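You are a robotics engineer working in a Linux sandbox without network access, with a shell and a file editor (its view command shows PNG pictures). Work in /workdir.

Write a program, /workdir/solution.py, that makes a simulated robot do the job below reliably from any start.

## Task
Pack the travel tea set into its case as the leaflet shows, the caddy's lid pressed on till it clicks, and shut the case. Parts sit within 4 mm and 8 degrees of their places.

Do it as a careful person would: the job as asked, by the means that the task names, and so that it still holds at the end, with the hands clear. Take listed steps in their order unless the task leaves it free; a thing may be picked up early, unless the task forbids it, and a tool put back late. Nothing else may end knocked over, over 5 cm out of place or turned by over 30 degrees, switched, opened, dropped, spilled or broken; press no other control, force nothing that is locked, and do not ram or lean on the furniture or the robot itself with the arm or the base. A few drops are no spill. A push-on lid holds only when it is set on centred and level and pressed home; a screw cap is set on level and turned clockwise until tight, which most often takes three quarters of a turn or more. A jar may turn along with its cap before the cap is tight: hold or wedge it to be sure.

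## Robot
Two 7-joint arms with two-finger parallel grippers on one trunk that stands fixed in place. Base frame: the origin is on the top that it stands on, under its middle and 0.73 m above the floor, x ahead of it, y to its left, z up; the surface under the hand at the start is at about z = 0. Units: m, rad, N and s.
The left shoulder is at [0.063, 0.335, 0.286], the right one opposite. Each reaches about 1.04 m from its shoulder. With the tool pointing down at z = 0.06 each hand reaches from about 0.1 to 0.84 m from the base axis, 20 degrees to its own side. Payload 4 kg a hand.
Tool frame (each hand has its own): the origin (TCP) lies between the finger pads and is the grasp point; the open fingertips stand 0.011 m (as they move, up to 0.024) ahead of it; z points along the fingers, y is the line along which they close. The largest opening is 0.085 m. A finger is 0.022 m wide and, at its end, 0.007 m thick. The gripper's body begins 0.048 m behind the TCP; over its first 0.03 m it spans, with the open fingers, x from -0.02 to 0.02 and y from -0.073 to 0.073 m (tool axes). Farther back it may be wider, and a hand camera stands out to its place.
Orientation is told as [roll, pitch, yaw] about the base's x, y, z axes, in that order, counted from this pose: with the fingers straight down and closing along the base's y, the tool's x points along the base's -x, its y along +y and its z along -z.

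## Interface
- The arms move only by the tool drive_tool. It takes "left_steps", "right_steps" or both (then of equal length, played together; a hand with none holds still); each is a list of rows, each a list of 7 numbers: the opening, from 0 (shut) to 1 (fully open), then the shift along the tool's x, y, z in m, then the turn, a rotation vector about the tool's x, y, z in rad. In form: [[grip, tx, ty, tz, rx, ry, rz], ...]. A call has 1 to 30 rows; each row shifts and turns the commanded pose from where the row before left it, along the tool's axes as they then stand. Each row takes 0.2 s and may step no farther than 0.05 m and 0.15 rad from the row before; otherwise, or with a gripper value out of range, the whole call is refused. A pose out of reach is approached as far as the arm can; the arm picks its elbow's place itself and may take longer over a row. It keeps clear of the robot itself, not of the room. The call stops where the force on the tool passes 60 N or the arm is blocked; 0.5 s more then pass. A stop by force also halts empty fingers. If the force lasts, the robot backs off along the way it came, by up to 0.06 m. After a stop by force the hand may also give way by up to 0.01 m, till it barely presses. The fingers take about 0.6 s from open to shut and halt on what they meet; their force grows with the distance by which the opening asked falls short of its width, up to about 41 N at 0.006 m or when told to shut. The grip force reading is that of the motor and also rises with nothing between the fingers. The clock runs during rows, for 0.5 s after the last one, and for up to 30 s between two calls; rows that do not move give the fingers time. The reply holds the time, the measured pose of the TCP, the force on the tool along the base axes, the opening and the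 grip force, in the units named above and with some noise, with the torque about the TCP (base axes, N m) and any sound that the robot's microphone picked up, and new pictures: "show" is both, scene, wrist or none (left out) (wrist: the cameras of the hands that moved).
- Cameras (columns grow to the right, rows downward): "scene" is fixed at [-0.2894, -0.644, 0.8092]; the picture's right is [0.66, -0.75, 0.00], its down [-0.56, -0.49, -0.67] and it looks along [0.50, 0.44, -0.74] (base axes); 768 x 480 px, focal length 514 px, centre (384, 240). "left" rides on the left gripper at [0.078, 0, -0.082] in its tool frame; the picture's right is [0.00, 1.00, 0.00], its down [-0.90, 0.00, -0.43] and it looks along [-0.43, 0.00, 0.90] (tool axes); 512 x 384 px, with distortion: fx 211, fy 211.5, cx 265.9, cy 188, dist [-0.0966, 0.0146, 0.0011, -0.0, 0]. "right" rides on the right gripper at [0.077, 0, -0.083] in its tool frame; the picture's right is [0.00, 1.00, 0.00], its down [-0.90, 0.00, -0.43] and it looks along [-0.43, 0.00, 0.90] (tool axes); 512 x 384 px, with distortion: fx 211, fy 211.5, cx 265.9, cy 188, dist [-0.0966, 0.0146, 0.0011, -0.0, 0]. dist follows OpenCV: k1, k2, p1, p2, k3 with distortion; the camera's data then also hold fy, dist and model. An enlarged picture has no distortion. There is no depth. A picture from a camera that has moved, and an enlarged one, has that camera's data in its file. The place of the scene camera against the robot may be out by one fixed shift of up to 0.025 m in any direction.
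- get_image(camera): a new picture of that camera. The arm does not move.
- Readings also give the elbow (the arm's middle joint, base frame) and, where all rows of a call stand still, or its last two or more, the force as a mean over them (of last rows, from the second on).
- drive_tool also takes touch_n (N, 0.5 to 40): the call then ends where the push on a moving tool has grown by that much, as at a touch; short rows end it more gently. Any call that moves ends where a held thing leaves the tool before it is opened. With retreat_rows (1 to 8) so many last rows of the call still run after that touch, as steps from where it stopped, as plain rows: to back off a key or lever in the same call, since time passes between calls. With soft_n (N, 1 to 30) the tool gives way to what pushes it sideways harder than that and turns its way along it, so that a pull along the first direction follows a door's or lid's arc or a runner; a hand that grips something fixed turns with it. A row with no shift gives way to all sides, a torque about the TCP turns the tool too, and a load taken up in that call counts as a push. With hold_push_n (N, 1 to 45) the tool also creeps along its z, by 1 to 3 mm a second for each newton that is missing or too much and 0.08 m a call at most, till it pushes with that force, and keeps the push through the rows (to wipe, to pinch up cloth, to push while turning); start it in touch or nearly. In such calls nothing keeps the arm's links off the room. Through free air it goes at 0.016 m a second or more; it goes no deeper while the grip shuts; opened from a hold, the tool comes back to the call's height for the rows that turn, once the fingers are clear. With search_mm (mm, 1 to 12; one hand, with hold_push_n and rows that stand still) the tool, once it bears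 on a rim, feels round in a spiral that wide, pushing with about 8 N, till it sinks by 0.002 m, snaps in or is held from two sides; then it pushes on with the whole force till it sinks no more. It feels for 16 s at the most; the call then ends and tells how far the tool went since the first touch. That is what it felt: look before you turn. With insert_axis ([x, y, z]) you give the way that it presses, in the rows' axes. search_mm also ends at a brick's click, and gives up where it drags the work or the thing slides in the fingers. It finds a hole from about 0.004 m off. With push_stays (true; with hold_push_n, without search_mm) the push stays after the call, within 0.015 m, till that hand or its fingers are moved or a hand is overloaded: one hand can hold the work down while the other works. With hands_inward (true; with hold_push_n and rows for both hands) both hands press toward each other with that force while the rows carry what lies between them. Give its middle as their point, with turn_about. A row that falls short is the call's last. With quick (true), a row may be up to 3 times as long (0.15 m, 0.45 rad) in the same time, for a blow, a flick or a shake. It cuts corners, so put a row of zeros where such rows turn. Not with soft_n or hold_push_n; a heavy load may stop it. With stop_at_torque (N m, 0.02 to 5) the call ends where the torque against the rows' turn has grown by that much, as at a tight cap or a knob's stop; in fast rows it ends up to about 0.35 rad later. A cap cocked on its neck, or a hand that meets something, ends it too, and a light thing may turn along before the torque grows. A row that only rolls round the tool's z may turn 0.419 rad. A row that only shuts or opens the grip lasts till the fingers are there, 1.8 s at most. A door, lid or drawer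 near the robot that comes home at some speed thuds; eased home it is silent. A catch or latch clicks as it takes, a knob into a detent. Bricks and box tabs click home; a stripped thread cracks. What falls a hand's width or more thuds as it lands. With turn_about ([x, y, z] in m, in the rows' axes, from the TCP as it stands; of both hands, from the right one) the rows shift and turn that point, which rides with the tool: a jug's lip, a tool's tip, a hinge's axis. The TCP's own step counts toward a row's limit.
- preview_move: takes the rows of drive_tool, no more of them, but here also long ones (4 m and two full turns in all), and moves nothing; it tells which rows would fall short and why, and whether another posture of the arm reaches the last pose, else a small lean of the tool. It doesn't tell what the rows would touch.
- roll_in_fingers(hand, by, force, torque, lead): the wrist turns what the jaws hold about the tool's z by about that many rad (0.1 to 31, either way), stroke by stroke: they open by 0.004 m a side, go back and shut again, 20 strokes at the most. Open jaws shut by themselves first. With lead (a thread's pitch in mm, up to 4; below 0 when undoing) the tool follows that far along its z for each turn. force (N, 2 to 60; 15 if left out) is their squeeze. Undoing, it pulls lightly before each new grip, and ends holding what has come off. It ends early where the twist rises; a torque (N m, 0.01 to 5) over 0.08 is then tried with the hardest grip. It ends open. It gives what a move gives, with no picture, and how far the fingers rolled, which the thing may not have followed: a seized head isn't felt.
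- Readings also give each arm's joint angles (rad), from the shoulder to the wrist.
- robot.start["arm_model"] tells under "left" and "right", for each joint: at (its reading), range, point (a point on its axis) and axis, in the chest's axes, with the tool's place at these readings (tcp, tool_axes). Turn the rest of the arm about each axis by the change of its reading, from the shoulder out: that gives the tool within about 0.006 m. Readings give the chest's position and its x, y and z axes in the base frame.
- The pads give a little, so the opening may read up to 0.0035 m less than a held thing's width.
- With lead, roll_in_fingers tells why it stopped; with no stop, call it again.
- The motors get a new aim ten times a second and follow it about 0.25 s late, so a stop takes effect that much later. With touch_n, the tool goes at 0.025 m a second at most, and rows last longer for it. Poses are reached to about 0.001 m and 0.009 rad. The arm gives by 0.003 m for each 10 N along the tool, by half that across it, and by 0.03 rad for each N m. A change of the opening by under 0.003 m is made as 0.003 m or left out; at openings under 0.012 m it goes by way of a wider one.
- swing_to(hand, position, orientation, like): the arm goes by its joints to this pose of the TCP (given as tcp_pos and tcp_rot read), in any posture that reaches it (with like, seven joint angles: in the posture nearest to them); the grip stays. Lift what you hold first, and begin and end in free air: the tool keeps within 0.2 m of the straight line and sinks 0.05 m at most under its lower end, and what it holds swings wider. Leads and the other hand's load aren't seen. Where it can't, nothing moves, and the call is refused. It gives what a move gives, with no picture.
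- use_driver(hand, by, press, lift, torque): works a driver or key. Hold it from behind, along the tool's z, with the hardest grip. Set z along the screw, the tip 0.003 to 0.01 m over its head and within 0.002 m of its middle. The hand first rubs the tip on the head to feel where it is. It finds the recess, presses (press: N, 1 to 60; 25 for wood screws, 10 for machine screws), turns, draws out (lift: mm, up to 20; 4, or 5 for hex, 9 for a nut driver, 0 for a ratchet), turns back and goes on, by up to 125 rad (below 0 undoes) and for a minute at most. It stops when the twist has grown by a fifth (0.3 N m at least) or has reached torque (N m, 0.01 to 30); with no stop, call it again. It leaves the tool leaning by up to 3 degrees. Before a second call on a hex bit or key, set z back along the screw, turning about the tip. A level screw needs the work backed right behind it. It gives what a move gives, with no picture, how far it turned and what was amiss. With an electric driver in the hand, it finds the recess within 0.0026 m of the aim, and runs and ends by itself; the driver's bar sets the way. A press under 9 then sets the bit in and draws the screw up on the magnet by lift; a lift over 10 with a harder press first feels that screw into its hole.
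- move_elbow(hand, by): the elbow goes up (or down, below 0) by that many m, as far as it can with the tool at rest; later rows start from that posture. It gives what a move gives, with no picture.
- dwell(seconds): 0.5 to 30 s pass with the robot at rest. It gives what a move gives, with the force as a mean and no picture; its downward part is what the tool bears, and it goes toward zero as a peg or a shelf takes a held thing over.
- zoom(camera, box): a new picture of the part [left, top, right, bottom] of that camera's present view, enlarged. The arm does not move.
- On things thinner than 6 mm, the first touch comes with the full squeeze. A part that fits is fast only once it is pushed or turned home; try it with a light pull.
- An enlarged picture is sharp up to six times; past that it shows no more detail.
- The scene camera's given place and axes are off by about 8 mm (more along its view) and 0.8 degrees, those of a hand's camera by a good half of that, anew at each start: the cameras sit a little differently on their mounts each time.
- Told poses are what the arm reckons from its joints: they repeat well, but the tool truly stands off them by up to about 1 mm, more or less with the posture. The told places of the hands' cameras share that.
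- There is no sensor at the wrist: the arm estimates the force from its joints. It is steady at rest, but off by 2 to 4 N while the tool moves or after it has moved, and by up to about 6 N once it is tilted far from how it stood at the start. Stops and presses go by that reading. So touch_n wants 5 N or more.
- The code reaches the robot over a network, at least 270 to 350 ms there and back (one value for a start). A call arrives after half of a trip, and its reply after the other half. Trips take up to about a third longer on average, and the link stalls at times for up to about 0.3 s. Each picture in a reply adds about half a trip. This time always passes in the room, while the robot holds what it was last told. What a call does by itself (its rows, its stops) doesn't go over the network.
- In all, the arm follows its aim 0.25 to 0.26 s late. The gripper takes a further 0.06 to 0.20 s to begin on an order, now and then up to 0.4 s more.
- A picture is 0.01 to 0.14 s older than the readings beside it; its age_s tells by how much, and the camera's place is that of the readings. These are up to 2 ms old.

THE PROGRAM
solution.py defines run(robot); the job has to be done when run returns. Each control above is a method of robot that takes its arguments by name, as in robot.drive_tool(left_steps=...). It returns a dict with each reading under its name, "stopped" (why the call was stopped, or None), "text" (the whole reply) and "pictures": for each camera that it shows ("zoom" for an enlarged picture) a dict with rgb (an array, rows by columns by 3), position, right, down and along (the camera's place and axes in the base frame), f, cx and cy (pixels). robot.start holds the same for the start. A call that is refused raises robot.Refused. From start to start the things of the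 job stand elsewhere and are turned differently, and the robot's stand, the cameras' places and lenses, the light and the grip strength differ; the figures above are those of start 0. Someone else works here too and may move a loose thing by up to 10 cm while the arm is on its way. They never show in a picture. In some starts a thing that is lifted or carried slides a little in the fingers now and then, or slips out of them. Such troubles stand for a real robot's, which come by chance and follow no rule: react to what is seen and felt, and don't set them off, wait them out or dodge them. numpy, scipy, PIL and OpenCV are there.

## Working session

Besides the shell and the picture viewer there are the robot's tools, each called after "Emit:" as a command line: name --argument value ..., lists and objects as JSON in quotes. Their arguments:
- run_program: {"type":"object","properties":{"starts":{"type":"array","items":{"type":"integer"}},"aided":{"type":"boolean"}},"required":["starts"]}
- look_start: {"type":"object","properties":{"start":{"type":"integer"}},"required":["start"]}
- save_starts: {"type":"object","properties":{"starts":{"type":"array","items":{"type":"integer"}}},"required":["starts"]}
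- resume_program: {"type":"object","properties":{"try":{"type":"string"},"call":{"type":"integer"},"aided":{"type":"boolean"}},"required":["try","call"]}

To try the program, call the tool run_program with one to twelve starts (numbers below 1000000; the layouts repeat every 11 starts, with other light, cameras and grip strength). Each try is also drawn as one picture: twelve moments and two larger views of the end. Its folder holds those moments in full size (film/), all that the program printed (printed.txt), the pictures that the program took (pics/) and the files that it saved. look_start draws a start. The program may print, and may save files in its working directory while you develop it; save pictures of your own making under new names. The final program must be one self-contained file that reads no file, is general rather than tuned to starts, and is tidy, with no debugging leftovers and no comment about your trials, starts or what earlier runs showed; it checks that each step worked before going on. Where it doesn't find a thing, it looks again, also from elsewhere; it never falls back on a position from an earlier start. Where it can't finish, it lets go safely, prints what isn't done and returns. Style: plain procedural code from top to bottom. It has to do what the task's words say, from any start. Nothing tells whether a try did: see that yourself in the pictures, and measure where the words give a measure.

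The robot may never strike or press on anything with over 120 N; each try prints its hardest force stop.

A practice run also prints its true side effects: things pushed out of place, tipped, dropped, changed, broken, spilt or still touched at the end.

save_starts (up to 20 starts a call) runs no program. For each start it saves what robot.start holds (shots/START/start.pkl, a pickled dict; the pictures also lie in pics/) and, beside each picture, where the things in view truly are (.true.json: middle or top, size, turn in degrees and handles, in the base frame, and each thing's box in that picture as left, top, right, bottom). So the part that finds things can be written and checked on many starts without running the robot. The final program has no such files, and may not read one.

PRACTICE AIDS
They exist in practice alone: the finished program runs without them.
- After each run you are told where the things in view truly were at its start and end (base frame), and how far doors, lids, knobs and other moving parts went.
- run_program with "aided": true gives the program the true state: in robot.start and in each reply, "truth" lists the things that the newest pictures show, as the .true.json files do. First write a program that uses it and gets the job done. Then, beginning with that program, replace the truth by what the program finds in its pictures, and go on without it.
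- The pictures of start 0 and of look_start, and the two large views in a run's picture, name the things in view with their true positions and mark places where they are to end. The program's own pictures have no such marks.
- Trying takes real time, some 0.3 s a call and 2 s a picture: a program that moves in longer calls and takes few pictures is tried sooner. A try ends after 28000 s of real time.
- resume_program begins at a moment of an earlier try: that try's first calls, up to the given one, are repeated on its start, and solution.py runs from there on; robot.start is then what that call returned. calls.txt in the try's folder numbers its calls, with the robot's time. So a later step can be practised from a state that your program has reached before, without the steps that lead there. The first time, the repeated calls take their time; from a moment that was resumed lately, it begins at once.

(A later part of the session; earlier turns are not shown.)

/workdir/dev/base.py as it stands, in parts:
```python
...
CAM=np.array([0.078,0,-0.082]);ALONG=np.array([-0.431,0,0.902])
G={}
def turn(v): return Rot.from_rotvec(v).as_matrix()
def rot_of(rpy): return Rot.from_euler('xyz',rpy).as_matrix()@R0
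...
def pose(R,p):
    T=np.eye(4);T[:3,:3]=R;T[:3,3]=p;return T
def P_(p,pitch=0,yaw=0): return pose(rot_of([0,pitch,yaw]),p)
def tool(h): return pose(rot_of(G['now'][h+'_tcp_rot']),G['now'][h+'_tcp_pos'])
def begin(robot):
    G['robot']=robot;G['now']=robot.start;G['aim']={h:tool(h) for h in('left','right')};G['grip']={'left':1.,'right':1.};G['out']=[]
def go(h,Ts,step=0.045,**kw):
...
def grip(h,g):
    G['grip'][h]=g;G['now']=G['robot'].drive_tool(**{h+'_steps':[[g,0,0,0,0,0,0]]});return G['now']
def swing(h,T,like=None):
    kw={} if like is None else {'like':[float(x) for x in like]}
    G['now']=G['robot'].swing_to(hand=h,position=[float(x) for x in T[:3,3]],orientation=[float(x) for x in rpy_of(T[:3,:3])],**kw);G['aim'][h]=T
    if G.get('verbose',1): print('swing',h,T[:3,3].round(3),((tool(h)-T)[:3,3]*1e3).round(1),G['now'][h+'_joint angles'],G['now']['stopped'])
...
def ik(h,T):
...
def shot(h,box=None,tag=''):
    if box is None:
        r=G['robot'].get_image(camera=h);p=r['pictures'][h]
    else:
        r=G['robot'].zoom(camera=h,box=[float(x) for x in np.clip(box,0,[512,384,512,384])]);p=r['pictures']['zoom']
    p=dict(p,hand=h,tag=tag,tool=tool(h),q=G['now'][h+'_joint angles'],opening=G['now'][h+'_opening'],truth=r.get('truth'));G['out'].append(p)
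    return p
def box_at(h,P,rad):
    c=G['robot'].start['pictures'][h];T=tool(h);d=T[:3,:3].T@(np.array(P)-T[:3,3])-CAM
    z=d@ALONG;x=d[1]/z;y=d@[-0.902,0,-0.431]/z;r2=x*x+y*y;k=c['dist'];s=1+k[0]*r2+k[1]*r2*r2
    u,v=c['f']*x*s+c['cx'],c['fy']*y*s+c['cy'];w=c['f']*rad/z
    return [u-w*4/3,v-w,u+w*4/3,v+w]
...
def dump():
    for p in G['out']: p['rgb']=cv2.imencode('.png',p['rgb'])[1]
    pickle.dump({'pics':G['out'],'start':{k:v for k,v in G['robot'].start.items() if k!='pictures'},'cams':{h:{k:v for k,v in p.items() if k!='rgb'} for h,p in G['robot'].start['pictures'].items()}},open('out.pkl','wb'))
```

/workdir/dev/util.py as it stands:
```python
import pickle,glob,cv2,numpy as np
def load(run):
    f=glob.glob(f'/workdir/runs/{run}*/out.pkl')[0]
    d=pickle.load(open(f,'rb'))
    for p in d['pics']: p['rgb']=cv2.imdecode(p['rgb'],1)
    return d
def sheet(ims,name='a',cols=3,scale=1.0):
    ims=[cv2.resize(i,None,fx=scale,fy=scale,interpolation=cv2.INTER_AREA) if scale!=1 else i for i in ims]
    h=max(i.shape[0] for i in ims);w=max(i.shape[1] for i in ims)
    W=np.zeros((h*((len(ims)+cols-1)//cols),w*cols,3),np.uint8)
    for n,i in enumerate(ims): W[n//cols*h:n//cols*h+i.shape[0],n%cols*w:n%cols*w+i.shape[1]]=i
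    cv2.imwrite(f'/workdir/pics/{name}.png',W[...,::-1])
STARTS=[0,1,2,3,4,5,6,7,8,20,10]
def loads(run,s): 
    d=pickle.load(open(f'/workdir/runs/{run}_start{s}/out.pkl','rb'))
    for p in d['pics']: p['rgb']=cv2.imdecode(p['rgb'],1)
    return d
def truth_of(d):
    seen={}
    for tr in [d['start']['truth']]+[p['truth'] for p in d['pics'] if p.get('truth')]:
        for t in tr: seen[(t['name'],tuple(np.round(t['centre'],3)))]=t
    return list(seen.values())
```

View /workdir/pics/a.png

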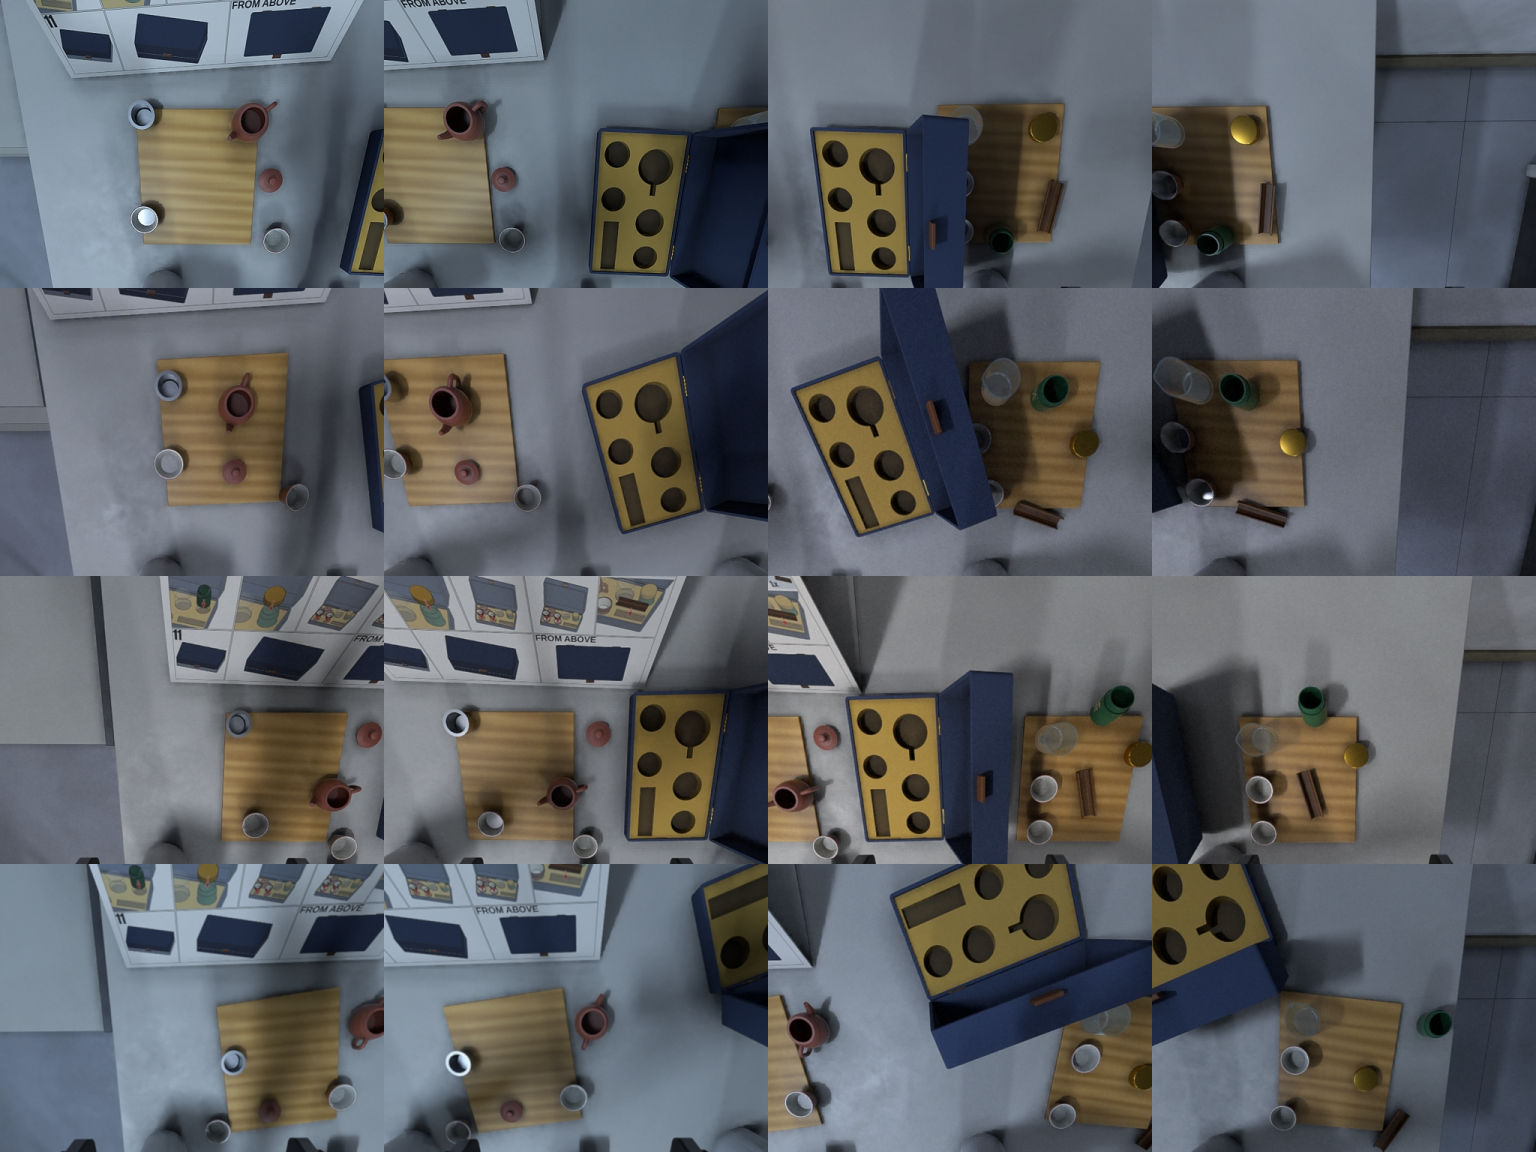

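```bash
cd /workdir/dev; cat > cal0.py <<'EOF'
from util import *
from base import turn,pose,Rot
from scipy.optimize import least_squares
from scipy.ndimage import map_coordinates,gaussian_filter1d
def camT(p): return pose(np.c_[p['right'],p['down'],p['along']],p['position'])
def dT(v): return pose(turn(v[3:]),v[:3])
def proj(p,C,P):
    d=(P-C[:3,3])@C[:3,:3];return d[:,:2]/d[:,2:]*p['f']+[p['cx'],p['cy']]
lay0=np.array([-0.074,0.03,0.030,0.024,0.03,0.026,0.092,0.03,0.023,-0.09,-0.038,0.021,-0.014,-0.038,0.021,0.072,-0.038,0.047,0.014,0.028])
A=np.linspace(0,2*np.pi,48,endpoint=False)
def model(l):
    P=[];N=[]
    for i in range(5):
        a=A[3:-2] if i==0 else A
        n=np.c_[np.cos(a),np.sin(a)];P.append(l[3*i:3*i+2]+l[3*i+2]*n);N.append(n)
    s=np.linspace(-0.9,0.9,20);t=np.linspace(-0.7,0.7,6)
    for g in(1,-1):
        P.append(np.c_[l[15]+l[17]*s,0*s+l[16]+g*l[18]]);N.append(np.c_[0*s,0*s+g])
        P.append(np.c_[0*t+l[15]+g*l[17],l[16]+l[18]*t]);N.append(np.c_[0*t+g,0*t])
    P=np.vstack(P);N=np.vstack(N);return np.c_[P,0*P[:,0]+l[19]],np.c_[N,0*N[:,0]]
def caseT(c): return pose(turn([0,0,c[2]]),[c[0],c[1],0])
def ap(T,P): return P@T[:3,:3].T+T[:3,3]
def match(p,C,P,N,w):
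    u=proj(p,C,P);t=proj(p,C,P+1e-4*np.cross([0,0,1],N))-u;n=np.c_[t[:,1],-t[:,0]];n/=np.linalg.norm(n,axis=1)[:,None]
    n*=np.sign(((proj(p,C,P+1e-4*N)-u)*n).sum(1))[:,None]
    s=np.arange(-w-2,w+2.1,0.5);X=u[:,None]+n[:,None]*s[:,None]
    g=map_coordinates(p['g'],[X[...,1],X[...,0]],order=1,cval=np.nan);d=gaussian_filter1d(g,1.5,axis=1,order=1)
    ok=np.isfinite(d).all(1);d=np.nan_to_num(d);k=np.argmax(d[:,4:-4],1)+4;i=np.arange(len(k))
    a,b,c=d[i,k-1],d[i,k],d[i,k+1];o=s[k]+0.5*np.clip(0.5*(a-c)/(a-2*b+c-1e-9),-1,1)
    ok&=b>0.35*np.median(b[ok])
    return u+n*o[:,None]+0.5*0,n,ok
def solve(d,lay,free):
    pics=[p for p in d['pics'] if p['tag']=='cal']
    for p in pics: p['g']=p['rgb'][...,:2].astype(float).mean(2)
    c=[t for t in d['start']['truth'] if t['name']=='travel tea case'][0]
    x=np.r_[c['centre'][:2],np.radians(c['yaw']),np.zeros(12),np.zeros(20)]
    # per picture free pose first
    def cams(x): return [camT(p)@dT(x[3:9] if p['hand']=='left' else x[9:15]) for p in pics]
    for w in (16,10,5,3,2):
        P,N=model(lay+x[15:]);T=caseT(x)
        M=[match(p,C,ap(T,P),N@T[:3,:3].T,w) for p,C in zip(pics,cams(x))]
        def res(x,split=False):
            P=ap(caseT(x),model(lay+x[15:])[0])
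            r=[((proj(p,C,P)-m[0])*m[1]).sum(1)[m[2]] for p,C,m in zip(pics,cams(x),M)]
            if split: return r
            return np.concatenate(r+[x[3:15]/np.tile([.003]*3+[.005]*3,2)*0.3,x[15:]/(0.002 if free and w<12 else 1e-6)*0.3])
        x=least_squares(res,x,loss='soft_l1',f_scale=w/5,x_scale=1e-3,max_nfev=8).x
    return x,[np.median(np.abs(r))*1.48 for r in res(x,True)],pics,cams(x),M
if __name__=='__main__':
    np.set_printoptions(precision=2,suppress=True,linewidth=170)
    Ls=[]
    for s in STARTS:
        d=loads('008',s);x,r,*_=solve(d,lay0,True);Ls.append(lay0+x[15:])
        print(s,x[:2]*1e3,round(np.degrees(x[2]),1),x[3:15]*1e3,np.array(r),round(Ls[-1][19]*1e3,1))
    print(np.median(Ls,0)*1e3);print(np.std(Ls,0)*1e3)
EOF
time python3 cal0.py
```

```text
0 [ 212.12 -223.99] -88.8 [ -3.04   8.11   2.89   1.25   4.79 -15.96  -2.05  -0.06  -0.99  -3.24   7.22 -10.68] [0.6  0.17 0.39 0.52 0.11 0.35 0.2  0.12] 27.4
1 [ 233.79 -108.92] 177.8 [ 4.25 -2.96 -1.91 -2.1   0.34 -4.9  -1.19  1.79  7.36  3.75  2.68  8.6 ] [0.77 0.64 0.13 0.43 0.27 0.5  0.59 0.62 0.4  0.35 0.17 0.21] 25.2
2 [ 307.58 -119.99] -163.7 [ 4.87 -2.49  0.29 -3.36 -3.86 13.03  1.3  -3.58  1.58 -0.96 -6.91 13.84] [0.23 0.34 0.23 0.21 0.26 0.58 0.25 0.41 0.34 0.29 0.25 0.81] 26.1
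3 [ 260.61 -237.84] -89.4 [-7.24  5.31 -6.42  6.89  4.89 19.86  0.12  0.29  1.22 -0.71 -8.01 19.08] [1.63 0.43 1.78 0.12 0.59 0.17 0.55 0.17 0.16] 25.6
4 [ 288.06 -236.83] -87.3 [-3.91  3.14 -8.67 13.85  7.8   6.43  0.55  4.7  -5.38  2.39  0.03 11.04] [2.09 0.65 1.62 0.1  0.36 0.21 0.38 0.25 0.5 ] 25.8
5 [ 251.07 -166.73] -180.4 [  1.04   1.03  -0.19  -5.21 -10.95  25.59  -0.79   3.8  -10.78   6.43  -4.26  31.77] [0.54 0.39 0.33 0.41 0.39 0.74 0.46 0.5  0.26 0.64 0.41 0.99] 26.3
6 [ 276.46 -186.99] 172.4 [-2.95 -0.91 11.59  7.34 11.08 -1.93  1.03  0.6   6.81 -0.67  3.45 -2.97] [0.7  0.23 0.4  0.27 0.46 0.44 0.46 0.23 0.21 0.19 0.32] 26.1
7 [ 319.52 -118.88] -169.2 [  4.23   4.04   0.08 -12.52  -0.24  17.96   5.24   0.7  -12.21   9.66  -1.66  21.65] [0.92 0.97 0.75 0.57 0.4  0.99 1.34 0.59 0.65 0.97 0.47 0.96] 26.2
8 [ 473.81 -328.18] 110.4 [-0.    0.   -0.    0.    0.    0.    2.15 -2.97  2.43  0.37  5.45 -1.39] [0.29 0.24 0.3  0.25 0.17 0.13] 25.3
20 [ 278.44 -137.42] -93.5 [ 0.15  3.42 -0.75 15.14  6.32 14.48 -2.77 -1.56 -1.16  0.85 -1.33  6.82] [0.94 0.86 0.62 0.69 0.22 0.59 0.82 0.89 0.71 0.18] 26.5
10 [ 279.8  -238.82] -81.0 [  0.82   0.83   0.08   8.79   6.88 -18.33   1.29  -1.07  12.41   2.28   6.31 -22.27] [0.81 0.27 0.79 0.34 0.56 1.26 0.62 0.31 0.42] 23.5
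[-73.32  29.42  29.89  24.87  31.46  25.86  92.98  31.46  22.86 -91.33 -38.68  21.48 -15.24 -38.68  21.46  71.91 -38.72  46.93  13.91  26.05]
[0.3  0.14 0.13 0.1  0.12 0.11 0.33 0.12 0.09 0.4  0.11 0.11 0.07 0.11 0.1  0.25 0.11 0.18 0.05 0.94]
real	0m8.822s
user	0m15.825s
sys	0m0.136s
```

```bash
cd /workdir/dev; cat > cal1.py <<'EOF'
from cal0 import *
np.set_printoptions(precision=2,suppress=True,linewidth=170)
lay=np.array([-73.32,29.42,29.89,24.87,31.46,25.86,92.98,31.46,22.86,-91.33,-38.68,21.48,-15.24,-38.68,21.46,71.91,-38.72,46.93,13.91,26.0])/1e3
lay[[0,3,6,9,12,15]]+=0.001;lay[[1,4,7,10,13,16]]-=0.003
out={}
for s in STARTS:
    d=loads('008',s);x,r,pics,Cs,M=solve(d,lay,False)
    P,N=model(lay);T=caseT(x);P=ap(T,P);N=N@T[:3,:3].T
    rec=[]
    for p,C in zip(pics,Cs):
        v=np.zeros(6)
        for w in(6,3,2):
            m=match(p,C@dT(v),P,N,w)
            f=lambda v:((proj(p,C@dT(v),P)-m[0])*m[1]).sum(1)[m[2]]
            o=least_squares(f,v,loss='soft_l1',f_scale=0.3,x_scale=1e-3);v=o.x
        # case pose as seen through this picture with told camera
        D=np.linalg.inv(C@dT(v))@T
        rec.append((p['hand'],camT(p),D,p['q'],p['tool']))
        E=C@D@np.linalg.inv(T);c=T[:3,3]+[0,0,.026]
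        if s in(4,7): print(s,p['hand'],round(np.median(np.abs(f(v)))*1.48,2),m[2].sum(),(ap(E,c[None])[0]-c)*1e3,Rot.from_matrix(E[:3,:3]).as_rotvec()*1e3,p['age_s'], (np.linalg.inv(p['tool'])@camT(p))[:3,3]*1e3)
    out[s]=rec;print(s,x[:2]*1e3,round(np.degrees(x[2]),1),x[3:15]*1e3)
pickle.dump(out,open('cal.pkl','wb'))
EOF
python3 cal1.py
```

```text
0 [ 215.08 -222.96] -88.8 [ -3.     7.93   3.51   1.23   4.76 -16.18  -2.15   2.17  -0.08   3.01   7.44 -10.4 ]
1 [ 234.61 -111.89] 177.4 [ 4.62 -3.29 -2.77 -3.53 -1.91  1.9  -0.98  1.41  6.47  2.25  0.7  15.57]
2 [ 309.42 -122.63] -163.3 [ 4.75 -2.9   2.23 -3.35 -2.52  7.71  1.2  -3.92  3.53 -0.84 -5.59  8.54]
3 [ 263.56 -236.83] -89.5 [-6.82  5.56 -6.98  7.22  3.68 20.85  0.14  0.15  0.58 -1.4  -8.33 20.4 ]
4 left 0.12 281 [-1.25 -0.08 -0.48] [ 8.93 17.12  3.13] 0.044 [ 76.73  -0.07 -83.08]
4 left 0.16 281 [-0.35  0.44 -0.53] [-15.17   7.55   2.82] 0.032 [ 76.98  -0.15 -82.79]
4 left 0.13 285 [-0.96  1.14 -0.63] [ -5.56 -16.24   2.59] 0.045 [ 76.81  -0.09 -83.06]
4 right 0.14 286 [ 0.04 -0.04  0.13] [ 0.4   0.64 -0.3 ] 0.035 [ 76.13  -0.21 -83.28]
4 right 0.14 277 [0.26 0.05 0.25] [-0.54 -2.2  -0.31] 0.023 [ 76.72  -1.06 -83.29]
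4 right 0.14 284 [0.16 0.07 0.29] [ 0.79 -2.82 -0.39] 0.035 [ 77.37   0.02 -83.35]
4 right 0.13 287 [ 0.24 -0.13  0.04] [ 0.88 -0.95 -0.64] 0.035 [ 76.64   0.75 -83.09]
4 right 0.1 283 [ 0.13 -0.13 -0.13] [ 0.    2.58 -0.36] 0.034 [ 76.44  -0.61 -83.17]
4 right 0.12 287 [ 0.21 -0.33 -0.04] [ 1.58  1.01 -0.45] 0.033 [ 77.2    0.63 -83.32]
4 [ 291.03 -235.68] -87.3 [-3.67  2.84 -7.6  13.69  7.63  4.51  0.53  4.27 -4.29  1.9   0.46  9.35]
5 [ 252.06 -169.76] -180.0 [ 0.88  1.11  0.65 -4.52 -9.15 19.03 -0.92  4.05 -9.87  7.51 -2.57 25.16]
6 [ 277.05 -190.08] 172.3 [-2.99 -0.7  10.66  7.39 11.02 -1.33  1.02  0.82  5.89 -0.6   3.35 -2.39]
7 left 0.09 287 [-0.51  0.43 -0.47] [-1.3  -1.64  0.95] 0.028 [ 76.82   0.1  -82.68]
7 left 0.1 265 [-0.83  0.17 -0.47] [-2.38 -7.04  0.76] 0.041 [ 76.79   0.04 -82.84]
7 left 0.07 287 [-0.52  0.29 -0.25] [ 5.96 -1.53  1.  ] 0.034 [ 76.86  -0.02 -82.62]
7 left 0.08 282 [-0.47  0.22 -0.6 ] [1.66 1.4  0.87] 0.022 [ 76.76   0.09 -82.47]
7 left 0.07 278 [-0.34  0.01 -0.17] [ 1.76 -5.92  1.28] 0.05 [ 76.82  -0.09 -83.11]
7 left 0.1 282 [-0.63  0.11 -0.34] [ 5.92 -0.59  1.6 ] 0.041 [ 76.54   0.35 -82.89]
7 right 0.1 287 [ 0.71 -0.53  0.73] [ 7.08 -2.24 -0.63] 0.052 [ 76.29   0.47 -83.18]
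7 right 0.09 287 [ 0.44 -0.21  0.52] [-1.38  3.38 -1.  ] 0.051 [ 76.5   -0.45 -83.12]
7 right 0.09 287 [ 0.48 -0.14  0.58] [-5.95 -3.5  -0.88] 0.042 [ 77.52  -0.68 -83.02]
7 right 0.09 287 [ 0.57 -0.35  0.8 ] [ 1.91 -8.39 -0.8 ] 0.044 [ 77.62   0.72 -83.12]
7 right 0.12 287 [ 0.08 -0.02  0.5 ] [ 8.07 -0.61  0.4 ] 0.022 [ 76.05   0.12 -83.09]
7 right 0.11 278 [ 0.54 -0.28  0.63] [-0.72 -9.88 -0.86] 0.04 [ 77.85  -0.23 -82.44]
7 [ 321.15 -121.74] -168.6 [  4.07   3.29   4.24 -11.98   2.32   7.84   4.98   0.13  -7.92  10.56   0.83  11.57]
8 [ 471.4  -330.07] 110.3 [-0.   -0.    0.   -0.    0.   -0.    2.3  -3.25  0.7  -1.26  4.89 -0.43]
20 [ 281.56 -136.58] -93.1 [ 0.16  3.76  1.06 17.06  7.55  8.48 -2.8  -2.59  0.35 -0.99 -0.02  0.64]
10 [ 282.5  -237.51] -82.3 [ 1.6   1.32 -3.14  8.11  0.59  3.18  2.1  -3.17  8.9  -5.17 -0.3  -1.17]
```

```bash
cd /workdir/dev; cat > cal2.py <<'EOF'
from cal0 import *
np.set_printoptions(precision=2,suppress=True,linewidth=200)
out=pickle.load(open('cal.pkl','rb'))
for s,rec in out.items():
    for h in('left','right'):
        R=[r for r in rec if r[0]==h]
        if len(R)<3: continue
        T0=R[0][1]@R[0][2]
        def res(x):
            T=caseT(x[:3]);T[2,3]=x[9];o=[]
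            for r in R:
                E=np.linalg.inv(T)@r[1]@dT(x[3:9])@r[2]
                o.append(np.r_[E[:3,3]*1e3,Rot.from_matrix(E[:3,:3]).as_rotvec()*1e3*0.3])
            return np.r_[np.ravel(o),x[9]*1e5]
        x=least_squares(res,np.r_[T0[:2,3],np.arctan2(T0[1,0],T0[0,0]),np.zeros(7)],x_scale=1e-3).x
        r=res(x)[:-1].reshape(-1,6);r[:,3:]/=0.3
        print(s,h,len(R),x[:2]*1e3,round(np.degrees(x[2]),2),x[3:9]*1e3,'rms',np.sqrt((r**2).mean(0)))
EOF
python3 cal2.py
```

```text
0 left 3 [ 215.11 -223.29] -77.4 [  -4.32    7.86    3.35   -0.67   52.18 -209.48] rms [0.06 0.04 0.07 2.56 1.3  0.06]
0 right 5 [ 215.37 -222.81] -89.52 [ 0.22 -0.24 -0.51 -3.16 -0.61 -0.86] rms [0.07 0.19 0.08 3.33 1.47 0.11]
1 left 6 [ 234.91 -111.72] 177.12 [ 3.74 -1.53 -2.53  0.85 -0.85  7.14] rms [0.24 0.15 0.19 0.64 1.2  0.81]
1 right 6 [ 234.41 -112.08] 177.29 [ 0.3   0.78  6.45  0.62 -2.49 15.47] rms [0.09 0.16 0.12 1.73 0.64 0.29]
2 left 6 [ 309.19 -122.52] -162.87 [ 4.63 -2.16  2.2  -1.47 -0.63 -0.17] rms [0.09 0.03 0.08 1.04 1.   0.15]
2 right 6 [ 309.67 -122.76] -162.91 [ 1.65 -4.16  3.62 -1.43 -5.13  0.49] rms [0.1  0.15 0.09 1.07 1.22 0.22]
3 left 3 [ 262.66 -236.56] -92.06 [ -1.53   4.18  -7.86   3.27 -17.77  64.04] rms [0.1  0.14 0.23 0.77 1.46 0.19]
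3 right 6 [ 263.82 -236.88] -88.68 [ 0.41 -0.53  0.54 -3.09 -6.05  6.24] rms [0.08 0.17 0.22 2.14 1.35 0.25]
4 left 3 [ 289.77 -235.  ] -98.27 [  4.36  -2.54  -9.23  -2.01 -47.74 191.64] rms [0.07 0.06 0.06 0.81 1.17 0.23]
4 right 6 [ 291.23 -235.75] -86.99 [ 0.33  3.75 -4.29  0.71  2.03  4.23] rms [0.13 0.1  0.14 1.2  0.49 0.19]
5 left 6 [ 251.82 -169.52] -178.95 [ 0.15  1.83  0.47 -2.92 -3.57  1.35] rms [0.08 0.05 0.11 0.67 0.76 0.26]
5 right 6 [ 252.29 -170.16] -178.99 [  0.12   2.02 -10.09   2.5   -1.13   6.03] rms [0.11 0.22 0.19 0.85 1.08 0.27]
6 left 5 [ 276.72 -190.17] 172.05 [-1.76 -1.55 10.55  5.23  7.26  2.29] rms [0.14 0.06 0.04 1.51 1.06 0.16]
6 right 6 [ 277.3  -190.07] 172.0 [ 1.46  0.28  5.7  -2.02  1.02  3.24] rms [0.06 0.1  0.12 0.44 0.78 0.22]
7 left 6 [ 320.59 -121.48] -167.73 [ 3.27  4.76  4.14 -8.37  7.41 -5.96] rms [0.1  0.12 0.12 1.51 2.   0.16]
7 right 6 [ 321.77 -122.04] -167.68 [ 4.66 -2.62 -7.8   4.32  4.79 -5.22] rms [0.08 0.08 0.09 1.05 2.47 0.29]
8 right 6 [ 471.43 -330.09] 110.45 [ 0.92 -3.4   0.65 -1.6   8.63 -1.92] rms [0.11 0.18 0.14 2.05 1.12 0.27]
20 left 5 [ 282.1 -136.3] -92.33 [ 1.41 -0.09  0.79  7.51  7.35 -6.22] rms [0.07 0.11 0.15 0.75 1.2  0.13]
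20 right 5 [ 281.15 -136.77] -92.32 [ -1.83  -3.24  -0.1   -3.08  -0.1  -12.13] rms [0.16 0.14 0.11 0.52 0.68 0.1 ]
10 left 3 [ 282.11 -237.23] -75.2 [   0.59   -2.18   -3.99   -0.93   27.47 -116.08] rms [0.13 0.1  0.04 1.5  0.44 0.08]
10 right 6 [ 282.64 -237.66] -82.74 [ 1.83 -1.3   9.44 -0.37 -1.21  6.85] rms [0.13 0.56 0.12 1.39 1.48 0.3 ]
```

```bash
cd /workdir; cat dev/base.py > solution.py; cat >> solution.py <<'EOF'
def jump(h,T):
    q=ik(h,T)
    if q is None: print('noik',T[:3,3]);return False
    try: swing(h,T,q)
    except G['robot'].Refused as e: print('refused',e);return False
    return True
def viewer(h,C,yaw):
    R=rot_of([0,-1.125,yaw]);T=pose(R,np.array(C)-R@CAM)
    swing(h,T)
def side(v,h,P,rad,tag):
    G['robot'].dwell(seconds=0.5)
    p=shot(v,box_at(v,P,rad),tag);p['other']=tool(h)
def run(robot):
    begin(robot);G['verbose']=0
    park={'left':P_([0.28,0.6,0.4],0,np.pi/2+0.8),'right':P_([0.28,-0.6,0.4],0,-np.pi/2-0.8)}
    for h in park:
        T=tool(h);T[2,3]=0.36;go(h,T)
    for h in park: jump(h,park[h])
    def fetch(h,P,yaw,S,items,v,C,vy,first):
        pass
    jobs=[('left','pot',[0.277,-0.032,0.036],96,0.03),('left','cup',[0.267,0.145,0.052],90,0.025),('left','plid',[0.416,0.004,0.046],90,0.03),('left','inf',[0.436,0.156,0.056],90,0.03),
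          ('right','pit',[0.413,-0.44,0.075],-90,0.036),('right','cad',[0.31,-0.595,0.055],-180,0.034),('right','clid',[0.431,-0.573,0.036],-180,0.025),('right','scoop',[0.205,-0.583,0.034],-127,0.03)]
    for h,k,P,yaw,dz in jobs:
        v='right' if h=='left' else 'left'
        if k=='pit':
            jump('left',park['left']);jump('right',park['right'])
        S=np.array([0.36,0.17,0.36]) if h=='left' else np.array([0.36,-0.5,0.36])
        yaw=np.radians(yaw);P=np.array(P)
        jump(h,P_([P[0],P[1],0.3],0,yaw))
        go(h,P_(P+[0,0,0.05],0,yaw));go(h,P_(P,0,yaw),step=0.02)
        r=grip(h,0);print(k,r[h+'_opening'],r[h+'_finger_force'])
        go(h,P_([P[0],P[1],0.3],0,yaw))
        sy=np.pi/2 if h=='left' else -np.pi/2
        go(h,P_(S,0,sy))
        if k=='pot': viewer(v,[0.36,-0.23,0.335],np.pi/2)
        if k=='pit': viewer(v,[0.36,-0.1,0.335],-np.pi/2)
        side(v,h,S-[0,0,dz-0.005],0.048,k)
        if k in('cup',):side(v,h,S+[0,0,0.07],0.11,'grip')
        go(h,P_(S,0,sy*2))
        side(v,h,S-[0,0,dz-0.005],0.048,k)
        if k in('cup',):side(v,h,S+[0,0,0.07],0.11,'grip')
        shot(h,box_at(h,S-[0,0,0.02],0.05),'held '+k)
        go(h,P_(S,0,sy))
        if k=='pot': P=np.array([0.36,0.08,0.0445])
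        go(h,P_([P[0],P[1],0.3],0,yaw));go(h,P_(P+[0,0,0.03],0,yaw));go(h,P_(P+[0,0,0.001],0,yaw),step=0.01)
        grip(h,1);go(h,P_([P[0],P[1],0.3],0,yaw))
        if k=='inf':
            for z in(0.27,0.12):
                S=np.array([0.36,0.2,z])
                for y in(sy,2*sy):
                    go(h,P_(S,0,y));side(v,h,S+[0,0,0.08 if z>0.2 else 0.24],0.11,'grip')
            go(h,P_([0.36,0.2,0.3],0,sy))
    jump('right',park['right'])
    viewer('left',[0.38,0.15,0.2],-np.pi/2)
    shot('left',box_at('left',[0.35,-0.237,0.1],0.13),'case')
    shot('left',box_at('left',[0.42,-0.237,0.17],0.05),'case')
    dump()
EOF
```

```text
(no output)
```

Emit:
run_program --starts '[10]' --aided true

```text
start 10: the program ran to its end; ended at 358 s after 173 calls; force stops 0; side effects: none; picture: runs/009_start10/film.png
truly, at the start (base frame, m): travel tea case middle [0.282, -0.237, 0.015], turned -82.0 degrees; little clay pot middle [0.277, -0.032, 0.024], turned 96.0 degrees; infuser basket middle [0.436, 0.156, 0.024], turned -134.0 degrees; clay pot lid middle [0.416, 0.004, 0.02], turned 124.0 degrees; glass tea pitcher middle [0.413, -0.44, 0.039], turned -90.0 degrees; small tea caddy middle [0.31, -0.595, 0.036], turned -123.0 degrees; small clay cup middle [0.241, 0.068, 0.024], turned 96.0 degrees; small clay cup middle [0.232, -0.466, 0.024], turned 173.0 degrees; small clay cup middle [0.328, -0.43, 0.024], turned -90.0 degrees; bamboo tea scoop middle [0.205, -0.583, 0.014], turned 53.0 degrees; caddy lid middle [0.431, -0.573, 0.016], turned 172.0 degrees; travel tea case lid middle [0.416, -0.219, 0.093], turned to 108.0 degrees (shut 0.0, open 108.0); tea set leaflet middle [0.61, 0.13, 0.133], turned -90.0 degrees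; second tea set board middle [0.333, -0.5, 0.004], turned -90.0 degrees; first tea set board middle [0.341, 0.107, 0.004], turned -92.0 degrees
truly, at the end (base frame, m): travel tea case middle [0.279, -0.234, 0.015], turned -82.0 degrees; infuser basket middle [0.436, 0.156, 0.024], turned -134.0 degrees; clay pot lid middle [0.417, 0.004, 0.02], turned 124.0 degrees; glass tea pitcher middle [0.412, -0.441, 0.039], turned -89.0 degrees; small tea caddy middle [0.309, -0.594, 0.036], turned -124.0 degrees; small clay cup middle [0.241, 0.068, 0.024], turned 96.0 degrees; small clay cup middle [0.232, -0.466, 0.024], turned 173.0 degrees; small clay cup middle [0.328, -0.43, 0.024], turned -90.0 degrees; bamboo tea scoop middle [0.205, -0.584, 0.014], turned 53.0 degrees; caddy lid middle [0.43, -0.572, 0.016], turned 171.0 degrees; first tea set board middle [0.341, 0.107, 0.004], turned -92.0 degrees; tea set leaflet middle [0.61, 0.13, 0.133], turned -90.0 degrees; travel tea case lid middle [0.414, -0.215, 0.093], turned to 108.0 degrees (shut 0.0, open 108.0); second tea set board middle [0.333, -0.5, 0.004], turned -90.0 degrees
truly, parts that move: travel tea case lid turns from 0 (shut) to 108 (open) degrees: 108 at the start, 108 to 108 on the way, 108 at the end
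pot 0.0581 22.7
cup 0.0497 22.4
plid 0.0137 22.9
inf 0.0403 23.3
pit 0.0499 23.1
cad 0.0439 22.2
clid 0.0444 22.6
scoop 0.0264 22.9
```

```bash
cd /workdir/dev; cat > side.py <<'EOF'
from cal0 import *
def rect(p,O,ex,xr,zr,s,step):
    xs=np.arange(xr[0],xr[1],1/s);zs=np.arange(zr[1],zr[0],-1/s)
    X,Z=np.meshgrid(xs,zs);P=O+X[...,None]*ex/1e3+Z[...,None]*np.array([0,0,1e-3])
    u=proj(p,camT(p),P.reshape(-1,3)).reshape(X.shape+(2,)).astype(np.float32)
    im=cv2.remap(p['rgb'],u[...,0],u[...,1],cv2.INTER_CUBIC);im=(255*(im/255.)**0.65).astype(np.uint8)
    for x in range(int(np.ceil(xr[0]/step))*step,xr[1],step):
        for z in range(int(np.ceil(zr[0]/step))*step,zr[1],step):
            cv2.circle(im,(int((x-xr[0])*s),int((zr[1]-z)*s)),1,(255,255,0),-1)
        if x%(2*step)==0: cv2.putText(im,str(x),(int((x-xr[0])*s)-8,12),0,0.4,(0,255,0),1)
    for z in range(int(np.ceil(zr[0]/step))*step,zr[1],step):
        if z%(2*step)==0: cv2.putText(im,str(z),(0,int((zr[1]-z)*s)+4),0,0.4,(0,255,0),1)
    return im
if __name__=='__main__':
    d=load('009');ims=[];g=[]
    seen=set()
    for p in d['pics']:
        if 'other' not in p: continue
        O=p['other'][:3,3]
        if p['tag']=='grip': g.append(rect(p,O,np.array([1.,0,0]),(-125,125),(-40,210) if O[2]>0.2 else (120,370),2,10))
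        else:
            if p['tag'] in('pot','pit') and p['tag'] not in seen or p['tag'] in seen and p['tag'] not in ('pot','pit'): 
                if p['tag']!='scoop' and p['tag']!='pit': seen.add(p['tag']);continue
            seen.add(p['tag'])
            if p['tag']=='scoop' and sum(1 for i in ims)>=9: continue
            ims.append(rect(p,O,np.array([1.,0,0]),(-51,51),(-72,14),5,5))
    sheet(ims,'a');sheet(g[:1]+g[2:]+[p['rgb'] for p in d['pics'] if p['tag']=='case'][:1],'b')
EOF
python3 side.py
```

```text
(no output)
```

View /workdir/pics/a.png

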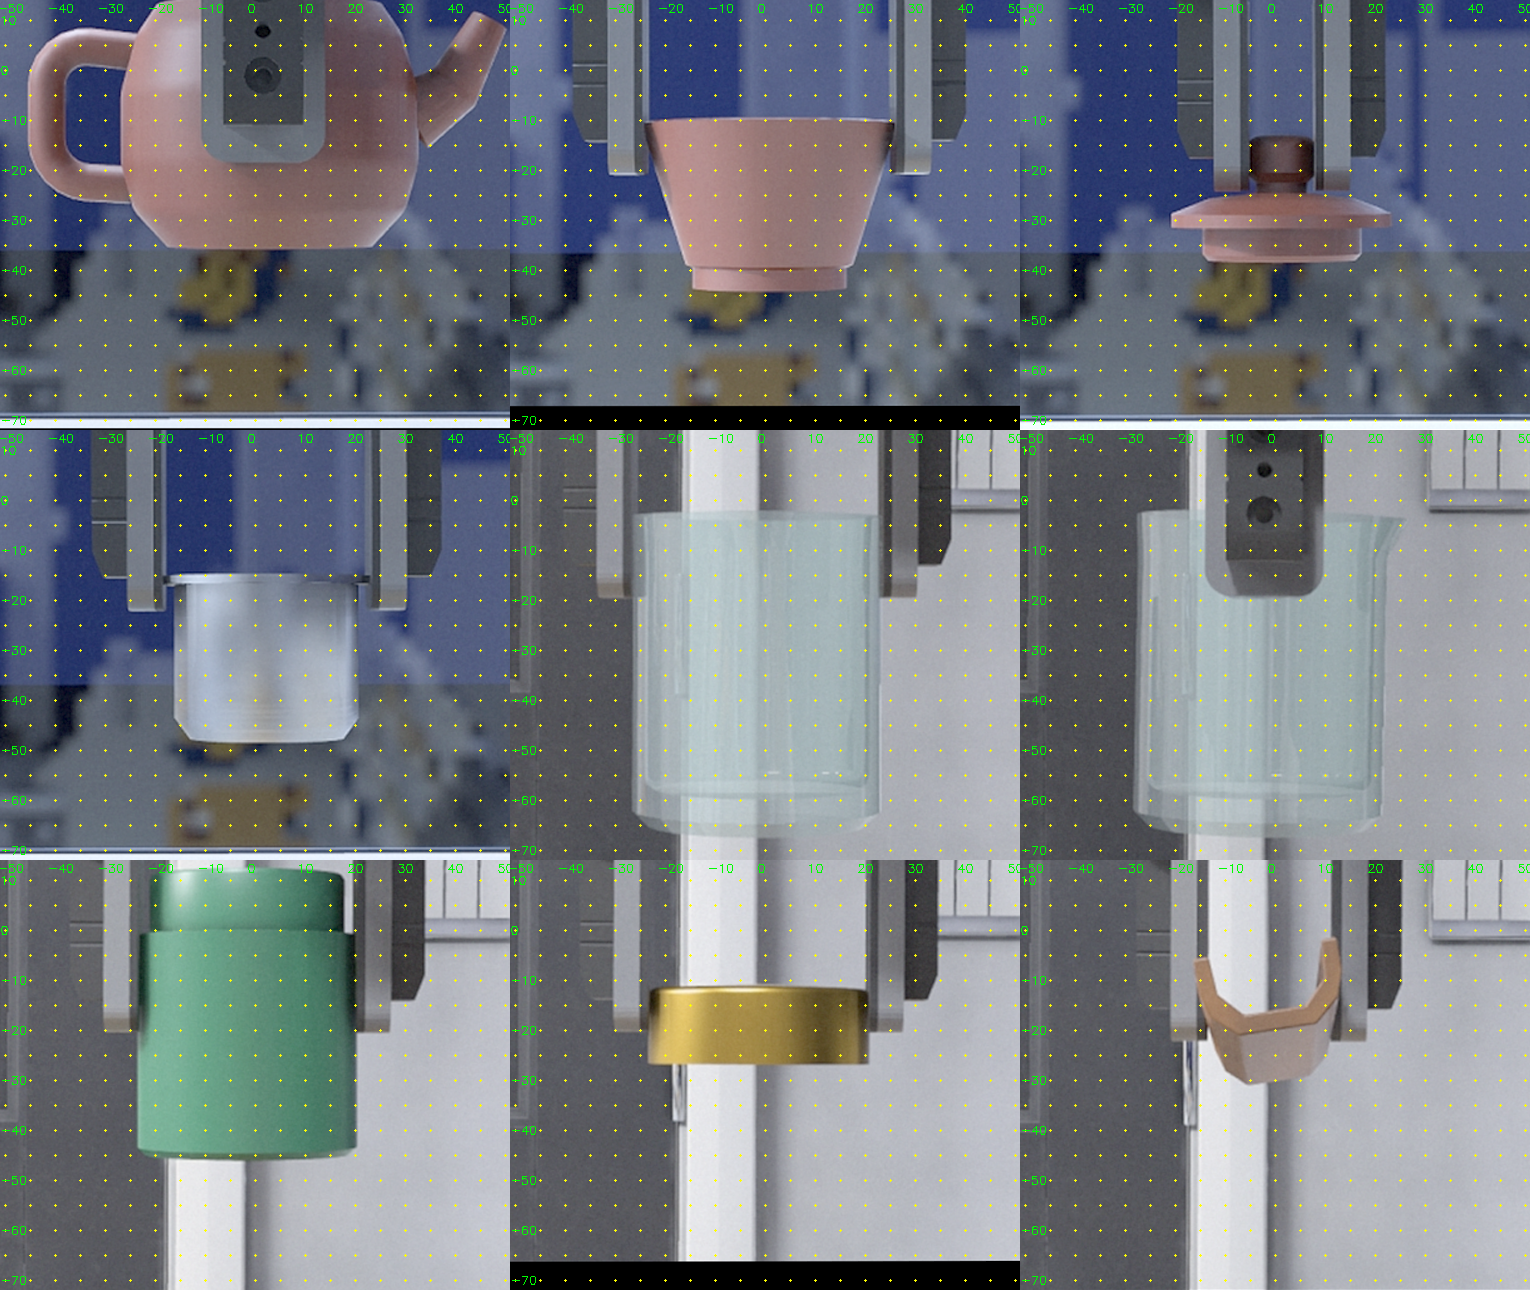

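View /workdir/pics/b.png

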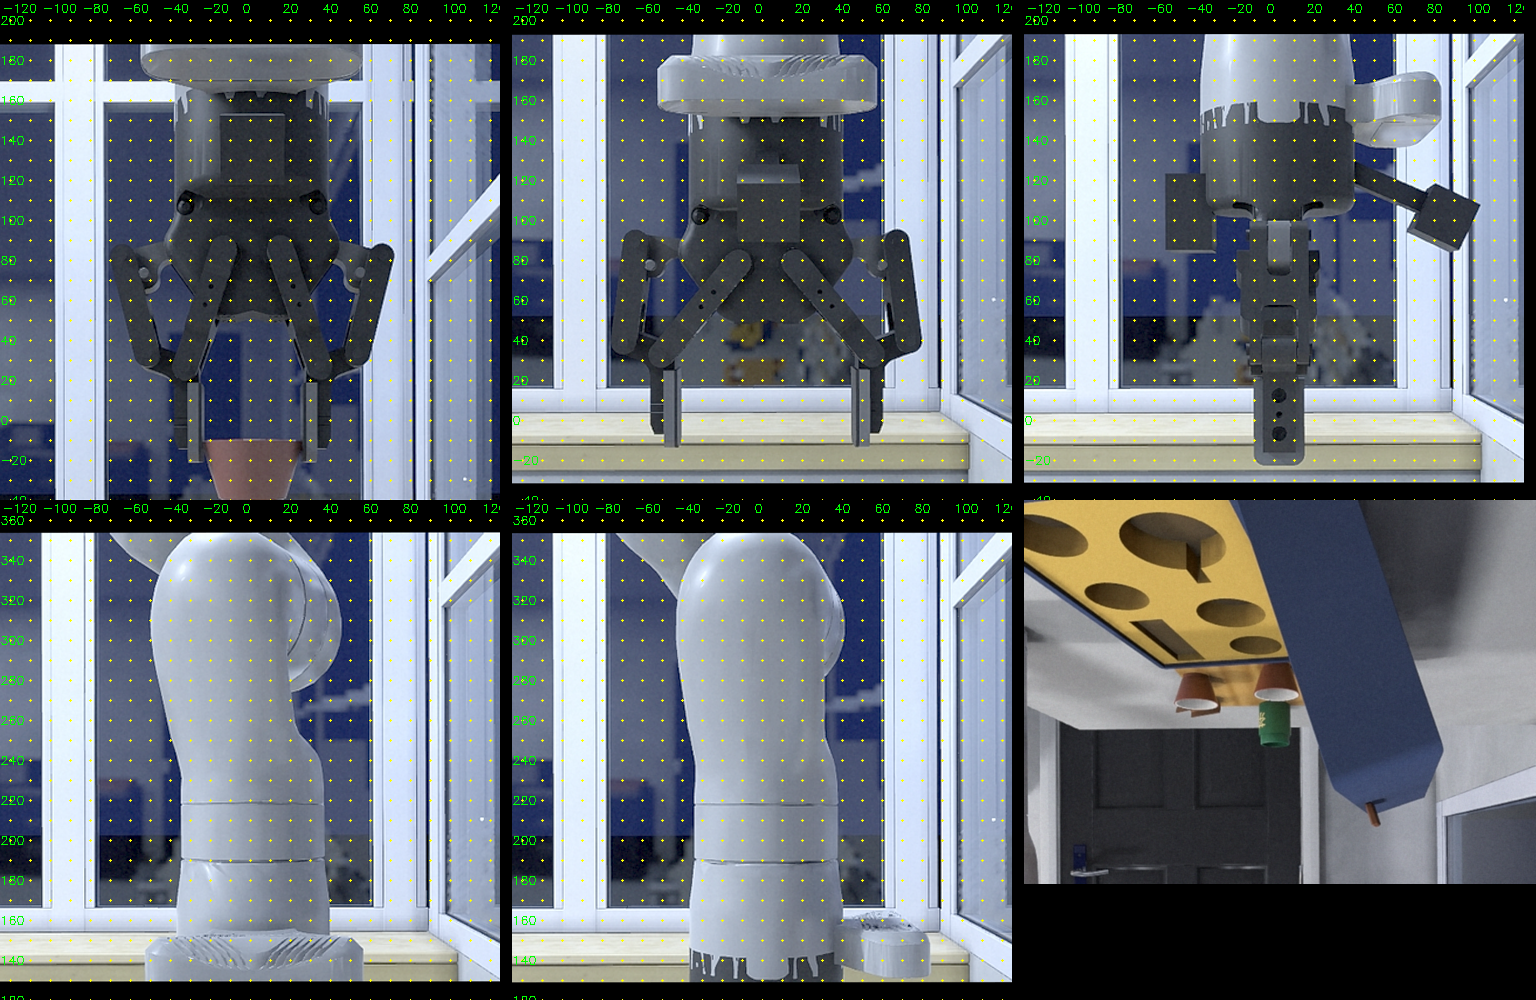

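```bash
cd /workdir
cat dev/base.py > solution.py; cat >> solution.py <<'EOF'
def jump(h,T):
    q=ik(h,T)
    if q is None: print('noik',T[:3,3]);return False
    try: swing(h,T,q)
    except G['robot'].Refused as e: print('refused',e);return False
    return True
def run(robot):
    begin(robot);G['verbose']=0
    park={'left':P_([0.28,0.6,0.4],0,np.pi/2+0.8),'right':P_([0.28,-0.6,0.4],0,-np.pi/2-0.8)}
    for h in park:
        T=tool(h);T[2,3]=0.36;go(h,T)
    for h in park: jump(h,park[h])
    case=[t for t in robot.start['truth'] if t['name']=='travel tea case'][0]
    C=pose(turn([0,0,np.radians(case['yaw'])]),[*case['centre'][:2],0])
    h='left'
    def at(ang,lean,back=0):
        a=np.radians(ang);u=np.array([0,-np.cos(a),np.sin(a)]);n=np.array([0,np.sin(a),np.cos(a)])
        p=np.array([0,0.078,0.03])+0.165*u+0.008*n
        l=np.radians(lean);z=-np.array([0,np.sin(l),np.cos(l)]);y=np.array([1.,0,0]);x=np.cross(y,z)
        if x[1]<0: x,y=-x,-y
        return C@pose(np.c_[x,y,z],p-z*(0.017+back))
    def tell(tag):
        r=robot.get_image(camera='scene');t={t['name']:t for t in r['truth']};n=G['now']
        print(tag,t.get('travel tea case lid',{}).get('now'),t.get('travel tea case',{}).get('centre'),n[h+'_wrist_force'],n[h+'_moment'],n[h+'_opening'],[l for l in n['text'].split('\n') if 'sound' in l or 'hear' in l])
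    jump(h,at(108,18,0.12));shot(h,box_at(h,at(108,18,-0.017)[:3,3],0.05),'tab')
    grip(h,0.65);go(h,at(108,18),step=0.02);shot(h,box_at(h,at(108,18,-0.017)[:3,3],0.05),'tab');grip(h,0);tell('grip')
    for a in(95,80,65,50,35,20):
        go(h,[at(b,max(b-90,-40)) for b in np.linspace(a+12,a,5)],step=0.01);G['now']=robot.dwell(seconds=0.6);tell(a)
        shot(h,box_at(h,at(a,0,-0.017)[:3,3],0.05),'tab')
    grip(h,0.65);tell('open');print(G['now']['text'])
    G['now']=robot.dwell(seconds=2);tell('wait')
    go(h,at(20,-40,0.1));tell('away')
    dump()
EOF
```

```text
(no output)
```

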